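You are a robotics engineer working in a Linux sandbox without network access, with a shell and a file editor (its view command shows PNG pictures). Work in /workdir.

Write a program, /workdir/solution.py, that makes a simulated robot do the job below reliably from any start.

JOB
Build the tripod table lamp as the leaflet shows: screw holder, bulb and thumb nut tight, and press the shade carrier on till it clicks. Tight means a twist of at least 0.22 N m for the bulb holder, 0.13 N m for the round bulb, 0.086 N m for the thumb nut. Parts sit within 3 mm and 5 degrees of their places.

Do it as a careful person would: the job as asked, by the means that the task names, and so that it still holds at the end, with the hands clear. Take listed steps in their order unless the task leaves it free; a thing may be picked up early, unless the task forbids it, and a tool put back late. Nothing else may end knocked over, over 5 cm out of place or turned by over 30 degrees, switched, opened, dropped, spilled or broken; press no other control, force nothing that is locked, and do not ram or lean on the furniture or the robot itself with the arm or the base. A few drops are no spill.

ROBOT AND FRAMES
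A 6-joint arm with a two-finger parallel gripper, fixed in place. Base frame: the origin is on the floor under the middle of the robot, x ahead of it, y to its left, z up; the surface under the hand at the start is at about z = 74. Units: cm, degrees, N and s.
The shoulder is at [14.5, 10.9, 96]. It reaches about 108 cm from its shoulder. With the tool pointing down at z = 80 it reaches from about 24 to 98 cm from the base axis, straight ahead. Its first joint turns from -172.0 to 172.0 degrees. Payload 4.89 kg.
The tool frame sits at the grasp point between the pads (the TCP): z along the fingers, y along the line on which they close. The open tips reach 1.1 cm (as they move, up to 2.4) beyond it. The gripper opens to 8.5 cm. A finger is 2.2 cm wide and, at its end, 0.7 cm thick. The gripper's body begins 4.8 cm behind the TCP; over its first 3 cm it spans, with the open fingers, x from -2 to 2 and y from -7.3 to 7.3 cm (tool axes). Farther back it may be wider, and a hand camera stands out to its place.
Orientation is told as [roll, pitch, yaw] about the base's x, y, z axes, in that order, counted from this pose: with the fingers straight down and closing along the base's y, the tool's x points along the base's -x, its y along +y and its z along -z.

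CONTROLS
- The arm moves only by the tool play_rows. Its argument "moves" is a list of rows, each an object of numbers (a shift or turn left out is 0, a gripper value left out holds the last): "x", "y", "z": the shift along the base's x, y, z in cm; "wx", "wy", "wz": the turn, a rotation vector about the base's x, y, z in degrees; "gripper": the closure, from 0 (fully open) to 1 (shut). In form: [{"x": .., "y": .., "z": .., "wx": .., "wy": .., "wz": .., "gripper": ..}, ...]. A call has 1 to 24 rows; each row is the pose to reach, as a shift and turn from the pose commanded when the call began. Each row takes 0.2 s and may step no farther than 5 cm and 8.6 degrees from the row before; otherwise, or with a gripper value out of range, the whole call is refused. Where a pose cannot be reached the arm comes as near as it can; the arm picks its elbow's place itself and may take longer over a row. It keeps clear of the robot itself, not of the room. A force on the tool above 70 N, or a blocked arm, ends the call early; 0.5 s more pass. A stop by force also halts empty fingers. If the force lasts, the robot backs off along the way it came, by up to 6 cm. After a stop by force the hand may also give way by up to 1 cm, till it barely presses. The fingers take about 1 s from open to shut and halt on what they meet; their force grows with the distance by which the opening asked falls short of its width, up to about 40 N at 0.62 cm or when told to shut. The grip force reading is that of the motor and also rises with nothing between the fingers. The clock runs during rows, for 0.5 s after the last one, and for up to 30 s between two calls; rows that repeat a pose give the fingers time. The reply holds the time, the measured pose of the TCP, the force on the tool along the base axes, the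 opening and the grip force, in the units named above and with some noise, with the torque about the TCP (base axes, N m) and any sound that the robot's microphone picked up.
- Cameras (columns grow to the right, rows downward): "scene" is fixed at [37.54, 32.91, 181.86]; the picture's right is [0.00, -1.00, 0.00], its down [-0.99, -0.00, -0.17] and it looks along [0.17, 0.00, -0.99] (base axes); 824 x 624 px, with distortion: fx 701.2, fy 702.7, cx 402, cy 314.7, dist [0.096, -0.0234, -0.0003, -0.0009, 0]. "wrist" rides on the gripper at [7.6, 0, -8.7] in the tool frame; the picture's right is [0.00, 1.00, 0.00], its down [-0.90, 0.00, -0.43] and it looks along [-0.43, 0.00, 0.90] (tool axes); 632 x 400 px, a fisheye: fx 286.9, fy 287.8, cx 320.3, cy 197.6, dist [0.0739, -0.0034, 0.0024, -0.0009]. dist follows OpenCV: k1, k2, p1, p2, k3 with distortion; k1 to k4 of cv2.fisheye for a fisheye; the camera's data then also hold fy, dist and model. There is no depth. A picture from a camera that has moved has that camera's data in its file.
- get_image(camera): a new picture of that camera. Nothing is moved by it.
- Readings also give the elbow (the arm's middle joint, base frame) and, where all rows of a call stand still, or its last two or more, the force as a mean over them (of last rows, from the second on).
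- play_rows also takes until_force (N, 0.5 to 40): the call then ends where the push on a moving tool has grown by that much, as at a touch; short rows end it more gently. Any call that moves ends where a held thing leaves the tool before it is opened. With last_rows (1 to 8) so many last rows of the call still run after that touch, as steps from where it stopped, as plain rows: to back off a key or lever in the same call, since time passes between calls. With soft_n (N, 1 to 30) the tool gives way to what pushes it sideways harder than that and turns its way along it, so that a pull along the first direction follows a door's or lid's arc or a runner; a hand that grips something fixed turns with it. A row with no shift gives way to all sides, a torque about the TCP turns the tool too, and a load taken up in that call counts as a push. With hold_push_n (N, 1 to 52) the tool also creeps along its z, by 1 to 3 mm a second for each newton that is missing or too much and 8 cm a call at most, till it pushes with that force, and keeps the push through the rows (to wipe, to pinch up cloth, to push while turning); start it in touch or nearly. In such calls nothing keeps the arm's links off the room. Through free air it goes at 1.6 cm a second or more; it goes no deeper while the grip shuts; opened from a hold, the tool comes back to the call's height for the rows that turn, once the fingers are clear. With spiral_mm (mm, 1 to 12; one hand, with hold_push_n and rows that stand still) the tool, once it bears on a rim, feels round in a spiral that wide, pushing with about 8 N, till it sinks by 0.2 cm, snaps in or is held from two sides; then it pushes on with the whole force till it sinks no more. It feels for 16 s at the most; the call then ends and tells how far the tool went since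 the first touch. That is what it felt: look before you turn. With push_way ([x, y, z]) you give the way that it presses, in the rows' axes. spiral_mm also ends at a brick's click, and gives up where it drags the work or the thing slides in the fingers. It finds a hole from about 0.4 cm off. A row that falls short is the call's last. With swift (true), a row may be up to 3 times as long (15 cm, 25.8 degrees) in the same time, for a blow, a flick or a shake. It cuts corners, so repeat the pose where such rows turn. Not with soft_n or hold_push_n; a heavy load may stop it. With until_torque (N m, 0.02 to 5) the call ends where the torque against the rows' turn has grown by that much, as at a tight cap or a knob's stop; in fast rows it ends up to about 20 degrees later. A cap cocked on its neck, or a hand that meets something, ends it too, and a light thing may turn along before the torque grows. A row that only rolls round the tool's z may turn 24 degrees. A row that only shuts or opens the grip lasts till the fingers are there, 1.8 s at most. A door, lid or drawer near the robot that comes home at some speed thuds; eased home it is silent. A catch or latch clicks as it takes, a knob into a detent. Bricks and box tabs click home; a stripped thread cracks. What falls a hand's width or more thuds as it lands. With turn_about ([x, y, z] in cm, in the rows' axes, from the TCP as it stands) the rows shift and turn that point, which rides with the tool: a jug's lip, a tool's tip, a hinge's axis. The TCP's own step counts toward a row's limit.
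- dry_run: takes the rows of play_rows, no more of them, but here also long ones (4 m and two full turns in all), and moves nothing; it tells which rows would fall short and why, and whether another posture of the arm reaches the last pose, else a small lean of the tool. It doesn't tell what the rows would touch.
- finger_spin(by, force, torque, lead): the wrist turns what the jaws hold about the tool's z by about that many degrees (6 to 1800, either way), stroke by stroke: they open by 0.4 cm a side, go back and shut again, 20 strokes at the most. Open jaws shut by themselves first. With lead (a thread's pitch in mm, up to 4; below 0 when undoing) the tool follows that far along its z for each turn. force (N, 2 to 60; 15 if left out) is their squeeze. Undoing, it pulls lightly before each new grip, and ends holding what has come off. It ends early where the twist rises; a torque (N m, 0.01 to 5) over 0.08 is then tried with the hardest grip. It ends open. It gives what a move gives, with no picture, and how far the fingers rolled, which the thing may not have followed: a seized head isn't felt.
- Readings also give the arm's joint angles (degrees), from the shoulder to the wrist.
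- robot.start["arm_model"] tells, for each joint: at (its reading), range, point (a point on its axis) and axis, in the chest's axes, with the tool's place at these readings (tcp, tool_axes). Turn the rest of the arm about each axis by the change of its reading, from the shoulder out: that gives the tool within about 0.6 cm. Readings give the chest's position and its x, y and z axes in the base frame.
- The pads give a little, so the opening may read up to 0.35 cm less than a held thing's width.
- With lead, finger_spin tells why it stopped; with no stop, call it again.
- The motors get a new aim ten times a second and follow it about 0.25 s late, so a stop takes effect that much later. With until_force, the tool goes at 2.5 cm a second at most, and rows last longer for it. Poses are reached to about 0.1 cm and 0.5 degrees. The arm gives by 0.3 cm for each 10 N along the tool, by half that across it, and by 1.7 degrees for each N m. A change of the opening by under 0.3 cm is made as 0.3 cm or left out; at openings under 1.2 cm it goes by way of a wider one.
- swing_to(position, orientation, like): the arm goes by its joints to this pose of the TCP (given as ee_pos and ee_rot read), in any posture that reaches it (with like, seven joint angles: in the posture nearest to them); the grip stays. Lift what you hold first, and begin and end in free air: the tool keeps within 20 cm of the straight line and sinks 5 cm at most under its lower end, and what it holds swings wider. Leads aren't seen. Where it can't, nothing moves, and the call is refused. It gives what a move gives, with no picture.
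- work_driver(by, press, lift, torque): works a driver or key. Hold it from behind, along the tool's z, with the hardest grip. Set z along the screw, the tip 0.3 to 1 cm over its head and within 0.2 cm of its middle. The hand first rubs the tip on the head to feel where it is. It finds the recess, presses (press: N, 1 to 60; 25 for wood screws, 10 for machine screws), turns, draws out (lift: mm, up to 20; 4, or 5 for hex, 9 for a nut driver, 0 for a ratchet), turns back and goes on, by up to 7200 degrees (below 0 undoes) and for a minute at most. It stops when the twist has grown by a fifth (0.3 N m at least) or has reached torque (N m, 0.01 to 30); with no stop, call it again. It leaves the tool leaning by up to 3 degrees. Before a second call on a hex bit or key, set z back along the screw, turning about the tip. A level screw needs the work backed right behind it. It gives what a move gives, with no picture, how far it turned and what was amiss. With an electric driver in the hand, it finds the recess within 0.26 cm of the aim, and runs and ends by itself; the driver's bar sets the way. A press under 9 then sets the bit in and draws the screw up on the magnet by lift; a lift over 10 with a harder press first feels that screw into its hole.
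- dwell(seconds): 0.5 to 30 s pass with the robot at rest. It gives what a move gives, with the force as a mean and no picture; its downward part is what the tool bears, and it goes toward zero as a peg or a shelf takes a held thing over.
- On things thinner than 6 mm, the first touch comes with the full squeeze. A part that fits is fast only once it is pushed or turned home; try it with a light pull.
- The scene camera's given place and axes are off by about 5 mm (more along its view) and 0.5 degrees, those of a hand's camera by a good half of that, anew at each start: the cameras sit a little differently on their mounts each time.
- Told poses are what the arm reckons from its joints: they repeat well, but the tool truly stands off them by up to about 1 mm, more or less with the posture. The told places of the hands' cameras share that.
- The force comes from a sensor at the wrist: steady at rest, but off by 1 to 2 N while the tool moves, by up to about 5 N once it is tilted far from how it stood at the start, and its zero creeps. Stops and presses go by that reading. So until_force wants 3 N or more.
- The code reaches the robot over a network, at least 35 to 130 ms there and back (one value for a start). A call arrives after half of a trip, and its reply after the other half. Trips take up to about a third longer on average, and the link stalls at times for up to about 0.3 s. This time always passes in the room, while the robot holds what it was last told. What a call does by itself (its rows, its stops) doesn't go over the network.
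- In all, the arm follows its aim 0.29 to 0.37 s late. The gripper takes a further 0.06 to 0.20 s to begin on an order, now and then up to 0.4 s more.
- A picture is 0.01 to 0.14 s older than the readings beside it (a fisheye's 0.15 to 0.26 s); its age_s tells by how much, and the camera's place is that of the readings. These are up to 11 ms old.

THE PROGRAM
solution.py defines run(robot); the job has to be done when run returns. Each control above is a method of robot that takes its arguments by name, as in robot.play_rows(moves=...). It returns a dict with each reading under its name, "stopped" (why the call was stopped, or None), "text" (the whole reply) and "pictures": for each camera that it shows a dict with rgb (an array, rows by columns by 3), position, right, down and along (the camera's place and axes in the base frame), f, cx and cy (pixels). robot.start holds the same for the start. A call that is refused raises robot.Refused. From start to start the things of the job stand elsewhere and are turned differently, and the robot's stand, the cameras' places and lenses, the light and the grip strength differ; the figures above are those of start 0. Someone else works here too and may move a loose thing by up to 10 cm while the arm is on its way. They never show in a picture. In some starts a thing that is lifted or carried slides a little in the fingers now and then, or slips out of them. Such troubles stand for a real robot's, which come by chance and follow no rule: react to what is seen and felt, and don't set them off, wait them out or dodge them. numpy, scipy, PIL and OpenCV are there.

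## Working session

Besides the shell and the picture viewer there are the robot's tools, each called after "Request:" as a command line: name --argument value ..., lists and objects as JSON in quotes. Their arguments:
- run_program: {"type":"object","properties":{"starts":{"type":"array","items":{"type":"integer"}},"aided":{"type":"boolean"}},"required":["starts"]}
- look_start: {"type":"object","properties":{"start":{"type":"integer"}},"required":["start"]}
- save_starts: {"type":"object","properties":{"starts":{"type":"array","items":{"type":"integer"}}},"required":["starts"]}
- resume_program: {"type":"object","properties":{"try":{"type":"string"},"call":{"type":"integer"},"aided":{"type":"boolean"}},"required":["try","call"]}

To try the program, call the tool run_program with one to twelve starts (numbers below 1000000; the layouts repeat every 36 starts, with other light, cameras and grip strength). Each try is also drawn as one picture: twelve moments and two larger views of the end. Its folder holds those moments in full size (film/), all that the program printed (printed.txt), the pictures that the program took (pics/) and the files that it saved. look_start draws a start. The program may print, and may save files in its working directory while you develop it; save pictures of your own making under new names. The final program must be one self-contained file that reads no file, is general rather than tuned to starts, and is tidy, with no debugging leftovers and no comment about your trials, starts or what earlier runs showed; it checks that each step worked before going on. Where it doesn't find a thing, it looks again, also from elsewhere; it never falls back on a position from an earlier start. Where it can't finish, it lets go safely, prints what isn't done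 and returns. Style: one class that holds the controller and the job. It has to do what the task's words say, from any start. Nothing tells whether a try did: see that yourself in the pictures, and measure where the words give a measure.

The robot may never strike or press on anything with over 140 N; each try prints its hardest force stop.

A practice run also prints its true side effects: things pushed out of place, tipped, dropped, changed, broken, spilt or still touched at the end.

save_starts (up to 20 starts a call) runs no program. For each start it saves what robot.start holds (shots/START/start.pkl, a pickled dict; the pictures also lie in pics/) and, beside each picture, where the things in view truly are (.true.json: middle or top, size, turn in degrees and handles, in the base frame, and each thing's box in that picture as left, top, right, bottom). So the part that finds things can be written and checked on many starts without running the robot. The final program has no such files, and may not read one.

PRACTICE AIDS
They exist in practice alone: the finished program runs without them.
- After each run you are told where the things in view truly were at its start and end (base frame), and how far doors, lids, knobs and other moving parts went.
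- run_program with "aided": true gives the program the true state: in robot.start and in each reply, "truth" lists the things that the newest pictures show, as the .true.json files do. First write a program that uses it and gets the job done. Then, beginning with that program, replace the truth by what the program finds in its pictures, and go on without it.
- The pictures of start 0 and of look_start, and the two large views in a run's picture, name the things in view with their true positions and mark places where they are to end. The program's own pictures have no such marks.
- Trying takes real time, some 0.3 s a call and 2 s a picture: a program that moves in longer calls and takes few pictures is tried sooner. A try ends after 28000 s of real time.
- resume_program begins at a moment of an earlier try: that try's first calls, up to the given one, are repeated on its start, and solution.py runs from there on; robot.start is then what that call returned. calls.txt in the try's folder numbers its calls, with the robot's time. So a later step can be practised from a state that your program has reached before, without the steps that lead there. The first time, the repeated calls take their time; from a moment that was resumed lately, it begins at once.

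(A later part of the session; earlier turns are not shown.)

```bash
cd /workdir && cat src/a_base.py src/b_shapes.py
```

```text
import functools
import itertools
from types import SimpleNamespace

import cv2
import numpy as np
from scipy import ndimage
from scipy.sparse import csgraph
from scipy.spatial import KDTree
from scipy.spatial.distance import cdist
from scipy.spatial.transform import Rotation

X, Y, Z = np.eye(3)
TOOL_DOWN = np.diag([-1.0, 1.0, -1.0])


def remembered(function):
    """Keeps a function's results for arguments that are numbers or arrays."""
    results = {}

    def wrapper(*arguments):
        key = tuple((np.round(argument, 3) + 0.0).tobytes() for argument in arguments)
        if key not in results:
            results[key] = function(*arguments)
        return results[key]
    return wrapper


# ---------------------------------------------------------------- geometry

def unit(v):
    v = np.asarray(v, float)
    return v / np.maximum(np.linalg.norm(v, axis=-1, keepdims=True), 1e-12)


def turn(axis, degrees):
    """Rotation matrix about an axis."""
    return cv2.Rodrigues(unit(axis) * np.radians(degrees))[0]


def frame(rot=np.eye(3), pos=(0, 0, 0)):
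    """4 x 4 pose from a rotation matrix and a position."""
    pose = np.eye(4)
    pose[:3, :3], pose[:3, 3] = rot, pos
    return pose


def inverse(pose):
    return np.linalg.inv(pose)


def apply(pose, points):
    return np.asarray(points, float) @ pose[:3, :3].T + pose[:3, 3]


def shifted(pose, by):
    return frame(pose[:3, :3], pose[:3, 3] + by)


def twist(six):
    """Pose from a shift in cm and a rotation vector in degrees."""
    return frame(cv2.Rodrigues(np.radians(np.asarray(six[3:], float)))[0], six[:3])


def difference(start, end):
    """Shift and rotation vector, along the base axes, that lead from one pose to another."""
    rot = Rotation.from_matrix(end[:3, :3] @ start[:3, :3].T)
    return np.r_[end[:3, 3] - start[:3, 3], rot.as_rotvec(degrees=True)]


def alike(a, b, distance, degrees):
    way = difference(a, b)
    return np.linalg.norm(way[:3]) < distance and np.linalg.norm(way[3:]) < degrees


def moved(pose, six):
    return frame(twist(six)[:3, :3] @ pose[:3, :3], pose[:3, 3] + six[:3])


def heading(degrees):
    return np.array([np.cos(np.radians(degrees)), np.sin(np.radians(degrees)), 0.0])


def bearing(v):
    return np.degrees(np.arctan2(v[1], v[0]))


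def angle(a, b):
    return np.degrees(np.arccos(np.clip(unit(a) @ unit(b), -1, 1)))


def wrap(degrees, period=360.0):
    return (degrees + period / 2) % period - period / 2


def spaced(a, b, step):
    """Evenly spaced points on a segment, its ends left out."""
    a, b = np.asarray(a, float), np.asarray(b, float)
    n = max(1, int(round(np.linalg.norm(b - a) / step)))
    return a + np.outer((np.arange(n) + 0.5) / n, b - a)


# ---------------------------------------------------------------- the parts
# A shape is a list of pieces (kind, surface, data). Round parts stand on their origin, z up.
# A surface weighs the two picture channels, lightness and warmth, in which its outline shows.

WOOD, BRASS, WHITE, BLUE = (0.2, 0.8), (0.3, 0.8), (1.3, 0.4), (0.4, 0.8)
CLOTH, HOLE, STEEL = (1.0, 1.6), (1.0, 0.0), None

SOCKET_RADIUS, SOCKET_FLOOR, FOOT_TOP, ROD_TOP = 5.4, 1.0, 2.4, 16.2
LEG_HALF, LEG_OFFSET, LEG_KINK, LEG_WIDTH, LEG_THICK = 6.6, 1.98, 4.91, 0.65, 0.7
GLOBE_HEIGHT, GLOBE_RADIUS, STAND_FLOOR = 4.75, 1.95, 0.4
SADDLE_TOP, STUD_TOP, BOSS_BOTTOM, BOSS_TOP = 9.71, 11.95, 9.14, 10.58


def lathe(surface, *outline):
    """A round piece; its outline (radius, height) runs anticlockwise."""
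    return "lathe", surface, np.array(outline, float)


def tube(surface, inner, outer, low, high):
    return lathe(surface, (inner, low), (outer, low), (outer, high), (inner, high))


def disc(surface, radius, height, low_bevel, high_bevel):
    return lathe(surface, (0, 0), (radius - low_bevel, 0), (radius, low_bevel), (radius, height - high_bevel),
                 (radius - high_bevel, height), (0, height))


def wire(surface, a, b, radius):
    return "wire", surface, np.array([[*a, radius], [*b, radius]], float)


def round_hole(radius, height):
    return "mark", HOLE, np.array([heading(a) * radius + Z * height for a in range(0, 360, 20)])


def socket_hole(degrees):
    corners = [(SOCKET_RADIUS + 0.66 * i, 0.76 * j, FOOT_TOP) for i, j in ((1, 1), (-1, 1), (-1, -1), (1, -1))]
    return "mark", HOLE, np.array(corners) @ turn(Z, degrees).T


def leg_piece():
    half = np.array([(LEG_OFFSET - LEG_WIDTH, -LEG_KINK), (LEG_OFFSET - LEG_WIDTH, -LEG_HALF),
                     (LEG_OFFSET + LEG_WIDTH, -LEG_HALF), (LEG_OFFSET + LEG_WIDTH, -LEG_KINK)])
    return "prism", WOOD, np.vstack([half, -half])


def globe_outline():
    arc = np.radians(np.arange(-25, 90, 11.5))
    return [*zip(GLOBE_RADIUS * np.cos(arc), GLOBE_HEIGHT + GLOBE_RADIUS * np.sin(arc)),
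            (0, GLOBE_HEIGHT + GLOBE_RADIUS)]


SHAPES = {
    "foot": [disc(WOOD, 7.51, FOOT_TOP, 0.13, 0.2), tube(STEEL, 0, 0.68, FOOT_TOP, 14.2), tube(STEEL, 0, 0.49, 14.2, ROD_TOP),
             socket_hole(0), socket_hole(120), socket_hole(240)],
    "leg": [leg_piece()],
    "hub": [disc(WOOD, 2.85, 2.0, 0.1, 0.19), round_hole(0.51, 2.0)],
    "holder": [lathe(WHITE, (0, 0), (2.77, 0), (2.8, 0.4), (2.22, 0.4), (2.22, 2.88), (2.13, 2.88), (2.13, 3.58), (0, 3.58)),
               round_hole(0.75, 3.5), round_hole(0.45, 0)],
    "stand": [tube(BLUE, 0, 2.4, 0, 2.0), round_hole(0.8, 2.0)],
    "bulb": [lathe(WHITE, (0, 1.48), (1.05, 1.48), (1.21, 2.7), (1.51, 3.46), *globe_outline()), tube(STEEL, 0, 0.55, 0, 1.48)],
    "carrier": [tube(BRASS, 2.33, 2.68, 0, 1.17), tube(BRASS, 0, 1.07, 8.95, SADDLE_TOP),
                tube(BRASS, 0, 0.26, SADDLE_TOP, STUD_TOP),
                *(wire(BRASS, (2.64 * s, 0, 1.17), (2.64 * s, 0, 7.9), 0.19) for s in (1, -1)),
                *(wire(BRASS, (2.64 * s, 0, 7.9), (s, 0, 9.27), 0.19) for s in (1, -1))],
    "shade": [tube(BRASS, 0, 1.18, BOSS_BOTTOM, BOSS_TOP), round_hole(0.31, BOSS_TOP), tube(CLOTH, 8.54, 8.85, 0, 10.03),
              *(wire(BRASS, heading(a) * 1.3 + Z * 9.5, heading(a) * 8.3 + Z * 9.5, 0.17) for a in (0, 120, 240))],
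    "nut": [lathe(BRASS, (0, 0), (0.95, 0), (1.3, 0.4), (1.3, 1.73), (1.13, 1.97), (0.53, 2.3), (0, 2.4))],
}

# How a part can rest on the table: its pose there, and the turn after which it looks the same.
UPRIGHT = frame()
RESTS = {
    "foot": [(UPRIGHT, 0)],
    "leg": [(frame(turn(X, 90 * s), Z * 0.73), 180) for s in (1, -1)],
    "hub": [(UPRIGHT, 0)],
    "holder": [(UPRIGHT, 0)],
    "stand": [(UPRIGHT, 0)],
    "bulb": [(frame(turn(Y, 73.5), Z * 0.53), 360)],
    "carrier": [*((frame(turn(Y, 101) @ turn(Z, 90 + roll), Z * 2.9), 360) for roll in (14, -14)),
                (frame(turn(Y, 90), Z * 2.75), 360), (UPRIGHT, 180)],
    "shade": [(UPRIGHT, 120)],
    "nut": [(UPRIGHT, 0)],
}

# How else it may lie after a fall: on its side, then on its head.
UPSETS = {
    "leg": [(frame(turn(Y, -71), Z * 0.89), 360)],
    "hub": [(frame(turn(Y, 90), Z * 2.85), 360), (frame(turn(Y, 180), Z * 2.0), 0)],
    "holder": [(frame(turn(Y, 102), Z * 2.82), 360), (frame(turn(Y, 180), Z * 3.58), 0)],
    "shade": [(frame(turn(Y, 90), Z * 8.85), 360)],
    "nut": [(frame(turn(Y, 90), Z * 1.3), 360), (frame(turn(Y, 180), Z * 2.4), 0)],
}


def polygon_distance(corners, points):
    """Signed distance of points in a plane from a polygon."""
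    edge = np.roll(corners, -1, 0) - corners
    u, v = points[:, :1] - corners[:, 0], points[:, 1:] - corners[:, 1]
    t = np.clip((u * edge[:, 0] + v * edge[:, 1]) / (edge ** 2).sum(1), 0, 1)
    nearest = np.sqrt(((u - t * edge[:, 0]) ** 2 + (v - t * edge[:, 1]) ** 2).min(1))
    crossed = ((v >= 0) != (v >= edge[:, 1])) & ((u * edge[:, 1] < v * edge[:, 0]) == (edge[:, 1] > 0))
    return np.where(crossed.sum(1) % 2, -nearest, nearest)


def shape_distance(shape, points):
    """Signed distance of points, given in the shape's own frame."""
    nearest = np.full(len(points), np.inf)
    for kind, _, data in shape:
        if kind == "lathe":
            d = polygon_distance(data, np.c_[np.hypot(points[:, 0], points[:, 1]), points[:, 2]])
        elif kind == "prism":
            a, b = polygon_distance(data, points[:, ::2]), abs(points[:, 1]) - LEG_THICK
            d = np.hypot(np.maximum(a, 0), np.maximum(b, 0)) + np.minimum(np.maximum(a, b), 0)
        elif kind == "wire":
            p, run = points - data[0, :3], data[1, :3] - data[0, :3]
            d = np.linalg.norm(p - np.outer(np.clip(p @ run / (run @ run), 0, 1), run), axis=1) - data[0, 3]
        else:
            continue
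        nearest = np.minimum(nearest, d)
    return nearest


@functools.lru_cache(maxsize=None)
def part_box(kind):
    """Middle and half size of the box round a part."""
    corners = []
    for piece, _, data in SHAPES[kind]:
        for side in (1, -1):
            if piece == "lathe":
                corners += [(side * r, side * r, z) for r, z in data]
            elif piece == "prism":
                corners += [(x, side * LEG_THICK, z) for x, z in data]
            elif piece == "wire":
                corners += [end[:3] + side * end[3] for end in data]
    low, high = np.min(corners, 0), np.max(corners, 0)
    return (high + low) / 2, (high - low) / 2 + 0.15


@functools.lru_cache(maxsize=None)
def part_spheres(kind):
    """Spheres that cover a part, in its own frame."""
    middle, half = part_box(kind)
    step = max(0.7, np.median(half) / 6)
    axes = [m + step * np.arange(-(h // step) - 1, h // step + 1.5) for m, h in zip(middle, half)]
    cells = np.stack(np.meshgrid(*axes), -1).reshape(-1, 3)
    outside = np.maximum(shape_distance(SHAPES[kind], cells), 0)
    return np.c_[cells, 0.65 * step - 0.7 * outside][outside < 0.45 * step]


def part(kind, pose):
    return dict(kind=kind, pose=pose)


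def lies(thing):
    return thing["pose"][2, 2] < 0.9


def upset(thing):
    """Whether a round part has to be turned over before it can be fitted."""
    return thing["kind"] in ("hub", "holder", "shade", "nut") and thing["pose"][2, 2] < 0.7


def twins(kind):
    """Turns after which a part rests as before."""
    axis, step = {"leg": (Y, 180), "carrier": (Z, 180)}.get(kind, (Z, 20))
    return [frame(turn(axis, degrees)) for degrees in range(0, 360, step)]


def resting(kind, rest, yaw, spot):
    """A part in one of its rests, turned by `yaw`, with its middle over a spot on the table."""
    return part(kind, frame(turn(Z, yaw), spot) @ shifted(rest, -centre(part(kind, rest)) * [1, 1, 0]))


def settled(thing, rests, level):
    """A part as it lies when tipped, the shortest way, into one of these rests."""
    kind, pose = thing["kind"], thing["pose"]
    rest = max((rest @ twin for rest, _ in rests for twin in twins(kind)), key=lambda rest: rest[2, :3] @ pose[2, :3])
    spin = pose[:3, :3] @ rest[:3, :3].T
    return resting(kind, rest, bearing([spin[0, 0] + spin[1, 1], spin[1, 0] - spin[0, 1]]), [*centre(thing)[:2], level])


def centre(thing):
    return apply(thing["pose"], part_box(thing["kind"])[0])


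def tip(thing):
    """The middle of an upright part's lower end."""
    end = np.sign(thing["pose"][2, 2]) * np.array([LEG_OFFSET, 0, -LEG_HALF])
    return apply(thing["pose"], end * (thing["kind"] == "leg"))


def placed_spheres(thing):
    spheres = part_spheres(thing["kind"])
    return np.c_[apply(thing["pose"], spheres[:, :3]), spheres[:, 3]]


def part_distance(thing, points, within):
    """Distance of points from a part; beyond `within` it is only a lower bound."""
    middle, half = part_box(thing["kind"])
    local = apply(inverse(thing["pose"]), points)
    d = np.linalg.norm(np.maximum(abs(local - middle) - half, 0), axis=1)
    near = d <= within
    if near.any():
        d[near] = shape_distance(SHAPES[thing["kind"]], local[near])
    return d


def lathe_contour(outline, eye, step):
    """Points and tangents of a round piece's silhouette."""
    radius, towards = max(np.hypot(*eye[:2]), 1e-6), np.arctan2(eye[1], eye[0])
    edges = unit(np.roll(outline, -1, 0) - outline)
    normals = edges[:, ::-1] * [1, -1]
    for i, (corner, normal, before) in enumerate(zip(outline, normals, np.roll(normals, 1, 0))):
        if normal[0] > 0.05:
            r, z = spaced(corner, outline[(i + 1) % len(outline)], step).T
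            cosine = (r - normal[1] * (eye[2] - z) / normal[0]) / radius
            r, z, cosine = (v[abs(cosine) < 0.97] for v in (r, z, cosine))
            for around in (towards + np.arccos(cosine), towards - np.arccos(cosine)):
                out = np.c_[np.cos(around), np.sin(around), 0 * around]
                points = out * r[:, None] + Z * z[:, None]
                yield points, np.cross(out * normal[0] + Z * normal[1], points - eye)
        if corner[0] > 0.2 and before[0] * normal[1] > before[1] * normal[0]:
            around = np.linspace(0, 2 * np.pi, max(12, int(6.3 * corner[0] / step)), endpoint=False)
            sight = np.c_[radius * np.cos(around - towards) - corner[0], np.full(len(around), eye[2] - corner[1])]
            around = around[(sight @ normal) * (sight @ before) < 0]
            yield (np.c_[corner[0] * np.cos(around), corner[0] * np.sin(around), np.full(len(around), corner[1])],
                   np.c_[-np.sin(around), np.cos(around), 0 * around])


def piece_contour(kind, data, eye, step):
    """Points and tangents of the lines that a piece shows to an eye."""
    if kind == "lathe":
        yield from lathe_contour(data, eye, step)
    elif kind == "wire":
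        run = data[1, :3] - data[0, :3]
        points = spaced(data[0, :3], data[1, :3], 1.5 * step)
        for side in (1, -1):
            yield points + side * data[0, 3] * unit(np.cross(run, points - eye)), points * 0 + run
    else:
        corners = data if kind == "mark" else np.insert(data, 1, 0, axis=1)
        for a, b in zip(corners, np.roll(corners, -1, 0)):
            trim = unit(b - a) * min(0.15, 0.2 * np.linalg.norm(b - a))
            points = spaced(a + trim, b - trim, step)
            if kind == "mark":
                yield points, points * 0 + b - a
                continue
            for side in (1, -1):
                if (side * eye[1] > LEG_THICK) != ((eye - a) @ np.cross(Y, b - a) > 0):
                    yield points + side * LEG_THICK * Y, points * 0 + b - a


def contour(thing, eye):
    """Points, tangents and channel weights of a part's outline, in its own frame."""
    step = max(0.15, np.linalg.norm(eye - centre(thing)) / 130)
    eye = apply(inverse(thing["pose"]), eye)
    rows = np.vstack([np.c_[points, unit(tangents), np.tile(surface, (len(points), 1))]
                      for kind, surface, data in SHAPES[thing["kind"]] if surface
                      for points, tangents in piece_contour(kind, data, eye, step)])
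    return rows[:, :3], rows[:, 3:6], rows[:, 6:]
```

```bash
cd /workdir && cat src/c_vision.py
```

```text
# ---------------------------------------------------------------- pictures

FIELD_OF_VIEW = np.radians(62)
AREA = np.array([(-32.0, -52.0), (118.0, 112.0)])
LOWEST, TALLEST, LEAFLET_SLOPE = 7.5, 28.0, 1.85
SEEN, FOUND, SURE = 0.42, 0.55, 0.72
CAMERA_PLACE, MOUNT_SLACK = np.array([7.6, 0, -8.7]), (0.5, 0.5, 0.5, 0.4, 0.4, 0.4)
SLICE_CELL, SLICE_HEIGHTS = 0.4, (0.7, 1.3, 2.0, 2.7, 3.4, 5.1, 9.6)


def make_view(picture, tool, gap):
    u, _, v = np.linalg.svd(np.column_stack([picture[k] for k in ("right", "down", "along")]))
    return dict(rgb=np.asarray(picture["rgb"], np.uint8), told=frame(u @ v, picture["position"]), tool=tool, gap=gap,
                focal=np.array([picture["f"], picture["fy"]]), middle=np.array([picture["cx"], picture["cy"]]),
                bend=np.r_[np.array(picture["dist"])[::-1], 1.0])


def project(view, points):
    """Fisheye pixels of points in the base frame."""
    p = (points - view["pose"][:3, 3]) @ view["pose"][:3, :3]
    radius = np.maximum(np.hypot(p[..., 0], p[..., 1]), 1e-9)
    off_axis = np.arctan2(radius, p[..., 2])
    return p[..., :2] * (off_axis * np.polyval(view["bend"], off_axis ** 2) / radius)[..., None] * view["focal"] + view["middle"]


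def sample(image, pixels, interpolation=cv2.INTER_LINEAR):
    """Values of an image at a 2-D array of pixels; zero outside it."""
    return cv2.remap(image, pixels.astype(np.float32), None, interpolation)


def blot(view, mask, spheres):
    """Clears the pixels of a mask that spheres cover."""
    local = apply(inverse(view["pose"]), spheres[:, :3])
    ranges = np.linalg.norm(local, axis=1)
    ahead = (ranges > 1.3 * spheres[:, 3]) & (local[:, 2] > 0.2 * ranges)
    sizes = 1.15 * view["focal"][0] * np.arcsin(spheres[ahead, 3] / ranges[ahead])
    for pixel, size in zip(project(view, spheres[ahead, :3]), sizes):
        cv2.circle(mask, (int(pixel[0]), int(pixel[1])), int(size) + 2, 0, -1)
    return mask


def aim(view, mount, doubt=0.1):
    """Sets a view's camera pose from the mount's correction and masks the hand in it."""
    view["pose"] = view["told"] @ mount
    mask = np.zeros(view["rgb"].shape[:2], np.uint8)
    rim = view["focal"][0] * FIELD_OF_VIEW * np.polyval(view["bend"], FIELD_OF_VIEW ** 2)
    cv2.circle(mask, tuple(int(c) for c in view["middle"]), int(rim), 1, -1)
    mask[:3] = mask[-3:] = mask[:, :3] = mask[:, -3:] = 0
    hand = hand_spheres(round(view["gap"], 1))
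    hand = hand[hand[:, 2] > -9]
    view["mask"] = blot(view, mask, np.c_[apply(view["tool"], hand[:, :3]), hand[:, 3] + doubt])


def table_colour(views, level):
    """The table's colour: what most of the surface within the arm's reach shows."""
    spots = np.array([[heading(b) * r + Z * level for b in range(0, 60)] for r in range(40, 80)])
    colours = np.vstack([sample(v["rgb"], project(v, spots))[sample(v["mask"], project(v, spots)) > 0] for v in views]) * 1.0
    warmth = (colours[:, 0] - colours[:, 2]) / (colours.sum(1) + 30)
    return np.median(colours[warmth < np.percentile(warmth, 50)], axis=0)


def develop(view, table):
    """Adds the lightness and warmth channels, in which the table is neutral grey, and tells golden from red."""
    rgb = view["rgb"] / table.astype(np.float32)
    light, red = rgb.mean(2), rgb[..., 0] - rgb[..., 2]
    view["channels"] = np.dstack([light, red / np.sqrt(light + 0.08)])
    view["golden"] = cv2.GaussianBlur(rgb[..., 1] - rgb[..., 2] - 0.28 * red, None, 1.0) > 0


def outline_in(view, thing, others):
    """The part of a thing's contour that neither it, nor the hand, nor other things hide."""
    eye = view["pose"][:3, 3]
    local, tangents, weights = contour(thing, eye)
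    points = apply(thing["pose"], local)
    seen = sample(view["mask"], project(view, points)[None], cv2.INTER_NEAREST)[0] > 0
    steps = np.r_[0.15, 0.3, np.arange(0.5, min(36, np.linalg.norm(centre(thing) - eye)), 0.4)]
    rays = (points[seen, None] + unit(eye - points[seen])[:, None] * steps[:, None]).reshape(-1, 3)
    limits = np.tile(np.minimum(0.03 * steps, 0.1) - 0.05, seen.sum())
    hidden = part_distance(thing, rays, 0.05) < limits
    sight = unit(eye - centre(thing))
    for other in others:
        reach = sum(np.linalg.norm(part_box(t["kind"])[1]) for t in (thing, other))
        if other is not thing and np.linalg.norm(np.cross(centre(other) - centre(thing), sight)) < reach:
            hidden |= part_distance(other, rays, 0.15) < 0.15
    seen[seen] = ~hidden.reshape(-1, len(steps)).any(1)
    return local[seen], tangents[seen], weights[seen]


def find_edges(view, pixels, normals, weights, reach):
    """Offset and strength of the best edge across each contour point, within `reach` pixels."""
    steps = np.arange(-np.ceil(reach) - 1.5, np.ceil(reach) + 1.6, 0.5)
    lines = pixels[:, None] + normals[:, None] * steps[:, None]
    along = (normals[:, ::-1] * [1, -1])[:, None]
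    profile = sum(sample(view["channels"], lines + k * along, cv2.INTER_CUBIC) for k in (-1, 0, 1)) / 3
    slope = 2 * np.linalg.norm(ndimage.gaussian_filter1d(profile, 1.4, axis=1, order=1) * weights[:, None], axis=2)
    peaks = (slope[:, 1:-1] >= slope[:, 2:]) & (slope[:, 1:-1] >= slope[:, :-2])
    merit = np.minimum(slope[:, 1:-1], 0.2) * peaks * np.exp(-(steps[1:-1] / reach) ** 2)
    best, rows = merit.argmax(1) + 1, np.arange(len(pixels))
    a, b, c = (slope[rows, best + k] for k in (-1, 0, 1))
    offsets = steps[best] + 0.5 * np.clip(0.5 * (a - c) / np.minimum(a - 2 * b + c, -1e-9), -1, 1)
    return offsets, np.clip((b - 0.015) / 0.06, 0, 1) * (merit.max(1) > 0)


def compare(view, pose, outline, reach):
    """Contour points, how their edge offsets change as they move, the offsets and their strengths."""
    local, tangents, weights = outline
    points = apply(pose, local)
    pixels = project(view, points)
    rates = np.stack([project(view, points + 0.01 * axis) - pixels for axis in (X, Y, Z)], -1) / 0.01
    normals = unit(np.einsum("nij,nj->ni", rates, tangents @ pose[:3, :3].T))[:, ::-1] * [1, -1]
    slopes = np.einsum("ni,nij->nj", normals, rates)
    reach = max(1.8, reach * np.median(np.linalg.norm(slopes, axis=1)))
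    return (points, slopes, *find_edges(view, pixels, normals, weights, reach), reach)


def motion_rates(about, points, slopes):
    """Change of the edge offsets with shifts along and turns about a frame's axes."""
    return np.c_[slopes @ about[:3, :3], np.radians(np.cross(points - about[:3, 3], slopes) @ about[:3, :3])]


def adjust(group, views, about, slack, reaches, others=(), camera=(0,) * 6):
    """Moves a rigid group of things, and the camera on its mount, until contours lie on edges.

    The group may shift along and turn about the axes of the frame `about` by about `slack` (cm, degrees),
    the camera by about `camera`. Returns the correction to the mount.
    """
    slack, state = np.r_[slack, camera], np.zeros(12)
    starts, cameras = [thing["pose"] for thing in group], [view["pose"] for view in views]
    for stage, reach in enumerate(reaches):
        if stage % 3 == 0:
            outlines = [(thing, view, outline_in(view, thing, others)) for thing in group for view in views]
        blocks = []
        for thing, view, outline in outlines:
            if len(outline[0]) >= 5:
                points, slopes, offsets, strengths, pixels = compare(view, thing["pose"], outline, reach)
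                rates = np.c_[motion_rates(about, points, slopes), -motion_rates(view["pose"], points, slopes)]
                trust = strengths * min(1, 25 / len(points)) / 0.3 ** 2
                blocks.append(np.c_[rates * slack, offsets, trust, np.full(len(points), max(0.45, pixels / 4))])
        if not blocks:
            break
        table = np.vstack(blocks)
        rates, (offsets, trust, scale), change = table[:, :-3], table[:, -3:].T, 0 * state
        for _ in range(6):
            weighted = rates.T * trust / (1 + ((rates @ change - offsets) / scale) ** 2)
            change = np.linalg.solve(weighted @ rates + np.eye(12), weighted @ offsets - state)
        state += change
        for thing, start in zip(group, starts):
            thing["pose"] = about @ twist((state * slack)[:6]) @ inverse(about) @ start
        for view, pose in zip(views, cameras):
            view["pose"] = pose @ twist((state * slack)[6:])
    return twist((state * slack)[6:])


def agreement(thing, view, others=()):
    """Share of a thing's visible contour that lies on edges in a view, and the number of its points."""
    outline = outline_in(view, thing, others)
    if len(outline[0]) < 8:
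        return 0.0, 0
    _, slopes, offsets, strengths, _ = compare(view, thing["pose"], outline, 0.12)
    tolerance = np.maximum(0.9, 0.1 * np.linalg.norm(slopes, axis=1))
    return float(np.mean(strengths * np.exp(-(offsets / tolerance) ** 2))), len(offsets)


def score(group, views, others=()):
    """Share of all the things' contour points in all the views that lie on edges."""
    shares, counts = np.array([agreement(thing, view, others) for thing in group for view in views] + [(0, 4)]).T
    return float(shares @ counts / counts.sum())


def best_views(thing, views, most):
    """The nearest views that show a thing's middle."""
    spot = centre(thing)
    showing = [v for v in views if sample(v["mask"], project(v, spot)[None, None], cv2.INTER_NEAREST).any()]
    return sorted(showing, key=lambda v: np.linalg.norm(v["pose"][:3, 3] - spot))[:most]


def resting_slack(thing, shift=1.0, level=0.0):
    """Frame and slack for fitting a thing that rests on the table, or askew on something else."""
    pose, kind = thing["pose"], thing["kind"]
    if thing.get("askew"):
        return frame(pos=centre(thing)), (shift, shift, shift / 2, 6 * shift, 6 * shift, 10)
    if kind != "leg" and abs(pose[2, 2]) < 0.9:
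        axes = turn(Z, bearing(pose[:3, 2]))
        return frame(axes, centre(thing)), (shift, shift, 0.1, 8 * (kind in ("carrier", "shade")), 2, 10)
    return frame(pos=centre(thing)), (shift, shift, level, 0, 0, 10 * (kind in ("foot", "leg", "carrier", "shade")))


def grid(cell, height):
    xs, ys = (np.arange(low, high, cell) for low, high in AREA.T)
    return np.stack([*np.meshgrid(xs, ys, indexing="ij"), np.full((len(xs), len(ys)), height)], -1).astype(np.float32)


def tones(view):
    """How warm, how white and how blue each pixel is, from 0 to 1."""
    light, warmth = cv2.split(view["channels"])
    warm = cv2.GaussianBlur(warmth * np.sqrt(light + 0.08) / (light + 0.15), None, 0.7)
    around = cv2.medianBlur(np.clip(light * 110, 0, 255).astype(np.uint8), 71) / np.float32(110)
    white = np.clip((light / (around + 0.02) - 1.0) / 0.25, 0, 1) * np.clip((0.3 - abs(warm)) / 0.1, 0, 1)
    return np.dstack([np.clip((warm - 0.2) / 0.3, 0, 1) * view["golden"], white, np.clip((-warm - 0.15) / 0.25, 0, 1)])


def colour_slices(views, level):
    """For each height, how well all views agree that a cell is warm, white or blue."""
    grids = [grid(SLICE_CELL, level + height) for height in SLICE_HEIGHTS]
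    totals = np.zeros((len(grids), *grids[0].shape[:2], 4), np.float32)
    for view in views:
        image = np.dstack([np.log(0.1 + 0.9 * tones(view)), np.ones(view["mask"].shape, np.float32)]) * view["mask"][..., None]
        for total, cells in zip(totals, grids):
            total += sample(image, project(view, cells))
    return np.exp((totals[..., :3] - 1) / (totals[..., 3:] + 0.43))


def template(kind, rest):
    """For each slice that cuts a resting part, a mask that counts its inside up and its surroundings down."""
    surface = SHAPES[kind][0][1]
    pieces = [piece for piece in SHAPES[kind] if piece[1] == surface]
    middle = centre(part(kind, rest)) * [1, 1, 0]
    n = int((max(part_box(kind)[1]) + 2.5) / SLICE_CELL)
    cells = np.mgrid[-n:n + 1, -n:n + 1, 0:1].reshape(3, -1).T * SLICE_CELL + middle
    d = np.array([shape_distance(pieces, apply(inverse(rest), cells + Z * h)) for h in SLICE_HEIGHTS])
    inside = (d < 0.15).reshape(len(d), 2 * n + 1, -1)
    around = ((d > 0.6) & (d < 1.6)).reshape(inside.shape) & inside.any((1, 2))[:, None, None]
    masks = (inside / inside.sum() - around / around.sum()).astype(np.float32)
    return {i: mask for i, mask in enumerate(masks) if mask.any()}


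def proposals(kind, slices, level, count, upsets=()):
    """Likely resting poses of a kind of part, best first."""
    tone = {WHITE: 1, BLUE: 2}.get(SHAPES[kind][0][1], 0)
    planes = [np.ascontiguousarray(s[..., tone]) for s in slices]
    found = []
    for rest, period in [*RESTS[kind], *upsets]:
        masks = template(kind, rest)
        best, yaws = np.zeros_like(planes[0]), np.zeros_like(planes[0])
        for yaw in range(0, max(period, 1), 9 if kind in ("leg", "carrier", "shade") else 15):
            fit = 0
            for i, mask in masks.items():
                spin = cv2.getRotationMatrix2D((len(mask) // 2,) * 2, yaw, 1)
                fit = fit + cv2.filter2D(planes[i], -1, cv2.warpAffine(mask, spin, mask.shape))
            yaws[fit > best], best = yaw, np.maximum(best, fit)
        for i, j in np.argwhere((best == ndimage.maximum_filter(best, 11)) & (best > 0.05)):
            found.append((best[i, j], resting(kind, rest, yaws[i, j], [*(AREA[0] + SLICE_CELL * np.array([i, j])), level])))
    return [thing for _, thing in sorted(found, key=lambda f: -f[0])[:count]]


def face_sockets(foot, views):
    """Turns the foot's frame till its sockets lie on the dark holes."""
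    spots = apply(foot["pose"], [[heading(a + b) * SOCKET_RADIUS + Z * FOOT_TOP for a in range(120)] for b in (0, 120, 240)])
    light = sum(np.where(sample(v["mask"], project(v, spots)), sample(v["channels"], project(v, spots))[..., 0], 1) for v in views)
    foot["pose"] = foot["pose"] @ frame(turn(Z, ndimage.gaussian_filter1d(light.sum(0), 4, mode="wrap").argmin()))


def overlaps(a, b, share=0.2):
    """Whether two things would have to share much of their room."""
    if {a["kind"], b["kind"]} == {"bulb", "stand"} and not lies(a) and not lies(b):
        return False
    return max((part_distance(t, placed_spheres(u)[:, :3], 0.2) < 0.2).mean() for t, u in ((a, b), (b, a))) > share


def lookalikes(thing):
    """Other resting poses that show nearly the same outline."""
    kind, pose = thing["kind"], thing["pose"]
    if kind == "leg":
        along = unit([LEG_OFFSET, 0, -LEG_KINK])
        return [pose @ frame(turn(along, flip), along * slide) for flip in (0, 180) for slide in (-0.9, 0, 0.9)]
    if kind == "bulb" and lies(thing):
        globe = frame(pos=apply(pose, Z * GLOBE_HEIGHT))
        return [globe @ frame(turn(Z, yaw)) @ inverse(globe) @ pose for yaw in range(30, 360, 30)]
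    if kind == "carrier" and lies(thing):
        return [pose @ frame(turn(Z, roll)) for roll in (28, -28)]
    period = {"carrier": 180, "shade": 120}.get(kind, 0)
    return [pose @ frame(turn(Z, yaw)) for yaw in range(15, period, 15)]


def bulb_in(stand):
    return part("bulb", shifted(stand["pose"], STAND_FLOOR * Z))


def tried(thing, views, known):
    """Fits a proposed part to the views that show it best; returns its score and the part."""
    near = best_views(thing, views, 5)
    if len(near) < 2:
        return 0.0, thing
    if thing["kind"] == "foot":
        face_sockets(thing, near)
    if thing["kind"] == "stand":
        known = known + [bulb_in(thing)]
    adjust([thing], near, *resting_slack(thing), (0.7, 0.5, 0.35, 0.25, 0.15), known)
    return score([thing], near, known), thing


def detect(kind, count, views, slices, level, known):
    """Finds up to `count` loose parts of a kind, each checked by its outline in several views."""
    found, least = [], FOUND if SHAPES[kind][0][1] == WHITE else SEEN
    stood = [bulb_in(t) for t in known if (kind, t["kind"]) == ("bulb", "stand")]
    for thing in stood + proposals(kind, slices, level, 30):
        sure = [t for merit, t in found if merit > SURE]
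        if len(sure) < count and not any(overlaps(thing, t) for t in known + sure):
            found.append(tried(thing, views, known))
    chosen = []
    for merit, thing in sorted(found, key=lambda f: -f[0]):
        if merit > 0.7 * least and len(chosen) < count and not any(overlaps(thing, t) for t in known + chosen):
            rivals = [tried(part(kind, pose), views, known) for pose in lookalikes(thing)]
            merit, thing = max([(merit, thing)] + rivals, key=lambda f: f[0])
            chosen += [thing] * (merit > least)
    return chosen


def suspects(kind, views, slices, level, known):
    """The few likeliest places, apart from each other, of a part that may lie any way up."""
    guesses = proposals(kind, slices, level, 60, UPSETS.get(kind, ()))
    trials = [tried(thing, views, known) for thing in guesses if not any(overlaps(thing, other, 0.6) for other in known)]
    chosen = []
    for merit, thing in sorted(trials, key=lambda trial: -trial[0]):
        if merit > 0.22 and all(np.linalg.norm(centre(thing) - centre(other)) > 4 for other in chosen):
            chosen.append(thing)
    return chosen[:4]


def propped(thing, level):
    """Ways in which a part may lie askew, with one side or all of it on something low."""
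    kind, middle = thing["kind"], centre(thing)
    along = thing["pose"][:3, :3] @ [-0.37 * (kind == "leg"), 0, 1]
    for tilt, side in itertools.product((9, 18), (0, 180) if kind == "leg" else (0, 90, 180, 270)):
        pose = frame(turn(heading(bearing(along) + 90 + side), tilt), middle) @ shifted(thing["pose"], -middle)
        yield dict(part(kind, shifted(pose, (level - placed_spheres(part(kind, pose))[:, 2].min()) * Z)), askew=True)
    for height in (2 * LEG_THICK, FOOT_TOP):
        yield dict(part(kind, shifted(thing["pose"], height * Z)), askew=True)


def identify(guess, views, known, level):
    """The way of lying, at about a guess's place, that suits the views best: its score and the part."""
    kind, spot = guess["kind"], [*centre(guess)[:2], level]
    things = [resting(kind, rest, yaw, spot) for rest, period in RESTS[kind] + UPSETS.get(kind, [])
              for yaw in range(0, max(period, 1), 15 if kind in ("leg", "carrier", "shade") else 30)]
    trials = sorted((tried(thing, views, known) for thing in [guess] + things), key=lambda trial: -trial[0])
    trials += [tried(part(kind, pose), views, known) for pose in lookalikes(trials[0][1])]
    if max(merit for merit, _ in trials) < SURE:
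        askew = [tried(thing, views, known) for _, flat in trials[:5] for thing in propped(flat, level)]
        trials += [(merit - 0.08, thing) for merit, thing in askew]
    return max(((merit, thing) for merit, thing in trials if not any(overlaps(thing, other) for other in known)),
               key=lambda trial: trial[0], default=(0, guess))


def bare_table(view):
    """Pixels that show bare table: wide, smooth, grey regions."""
    smooth = cv2.GaussianBlur(view["channels"], None, 1.5) * np.float32([1, 0.7])
    slope = np.sqrt((cv2.Sobel(smooth, -1, 1, 0) ** 2 + cv2.Sobel(smooth, -1, 0, 1) ** 2).sum(2)) / 8
    plain = (slope < 0.019) & (abs(smooth[..., 1]) < 0.1) & (smooth[..., 0] > 0.35) & (view["mask"] > 0)
    plain = cv2.morphologyEx(plain.astype(np.uint8), cv2.MORPH_OPEN, np.ones((3, 3), np.uint8))
    _, labels, stats, _ = cv2.connectedComponentsWithStats(plain, connectivity=4)
    wide = np.flatnonzero(stats[:, cv2.CC_STAT_AREA] > 2500)
    bare = np.isin(labels, wide[wide > 0]).astype(np.uint8)
    return cv2.morphologyEx(cv2.dilate(bare, np.ones((3, 3), np.uint8)), cv2.MORPH_CLOSE, np.ones((5, 5), np.uint8))


def hull(mask):
    corners = cv2.convexHull(np.argwhere(mask)[:, ::-1].astype(np.int32))
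    return cv2.fillConvexPoly(np.zeros(mask.shape, np.uint8), corners, 1) > 0


def rectangle(mask):
    corners = cv2.boxPoints(cv2.minAreaRect(np.argwhere(mask)[:, ::-1].astype(np.int32)))
    return cv2.fillConvexPoly(np.zeros(mask.shape, np.uint8), corners.round().astype(np.int32), 1) > 0


def pieces_of(mask, least):
    """A mask without its connected pieces of less than `least` cells."""
    labels, _ = ndimage.label(mask)
    return mask & (np.bincount(labels.ravel())[labels] >= least)


def distances_to(thing, spots):
    """Distances of spots from a thing, as seen from above."""
    return KDTree(placed_spheres(thing)[:, :2]).query(spots[..., :2])[0]


def lean_back(heights, base):
    """Lowers the front of leaflets: tall things that lean away from a long, straight edge facing the robot."""
    labels, _ = ndimage.label(pieces_of(heights > 0.5 * TALLEST, 200))
    for label in range(1, labels.max() + 1):
        cells = np.argwhere(labels == label) + AREA[0] - base[:2]
        edges = []
        for back in bearing(cells.mean(0)) + np.arange(-60, 60.0):
            depths = cells @ heading(back)[:2]
            fronts = np.arange(depths.min(), depths.max(), 0.25)
            before, at, behind = (np.searchsorted(np.sort(depths), fronts + k) for k in (-2, 0, 2))
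            lengths = (behind - 2 * at + before) / 2
            edges.append((lengths.max(), depths - fronts[lengths.argmax()]))
        length, depths = max(edges, key=lambda edge: edge[0])
        if length > 27:
            slope = np.where(depths > -1.5, np.maximum(LOWEST, LEAFLET_SLOPE * (depths + 1)), TALLEST)
            heights[labels == label] = np.minimum(heights[labels == label], slope)


def obstacle_heights(views, known, level, base):
    """Heights of all that isn't a known part, and where the table is bare, in cells of 1 cm.

    A spot is free down to the lowest line of sight that passes over it to bare table. Beyond the
    table's outline and the robot's own surroundings stand walls.
    """
    ground = grid(1.0, level)
    votes = []
    for view in views:
        usable = view["mask"].copy()
        for thing in known:
            blot(view, usable, placed_spheres(thing) + [0, 0, 0, 0.4])
        votes.append(sample(np.dstack([bare_table(view) * usable, usable]).astype(np.float32), project(view, ground)))
    bare, seen = sum(votes).transpose(2, 0, 1)
    table = pieces_of(bare > 0.45 * np.maximum(seen, 1), 1000)
    if not table.any():
        raise RuntimeError("no table in sight")
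    ranges = np.linalg.norm(ground[..., :2] - base[:2], axis=-1)
    outline = hull(table | ndimage.binary_erosion(rectangle(table)) & (ranges > 75))
    for thing in known:
        under = distances_to(thing, ground) < 2.2
        table |= ndimage.binary_fill_holes(under) & outline
    blocked = pieces_of(ndimage.binary_opening(outline & ~table & ((seen > 0.5) | (ranges > 42)), np.ones((2, 2))), 7)
    heights = np.where(blocked, TALLEST, 0.0)
    for height in np.arange(LOWEST, TALLEST, 2.0):
        for view, vote in zip(views, votes):
            eye = view["pose"][:3, 3]
            ends = eye[:2] + (ground[..., :2] - eye[:2]) * (eye[2] - level) / max(eye[2] - level - height, 1)
            through = sample(vote[..., 0] * table, (ends - AREA[0])[..., ::-1]) > 0.9
            heights[through] = np.minimum(heights[through], height)
    lean_back(heights, base)
    heights[~hull(outline | (ranges < 38))] = np.inf
    return heights, outline & ~blocked


def distance_field(heights):
    """Signed distance from the obstacles, in cells of 1 cm above the table."""
    free = heights[..., None] <= np.arange(50)
    return np.where(free, ndimage.distance_transform_edt(free), 1 - ndimage.distance_transform_edt(~free)) - 0.6
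```

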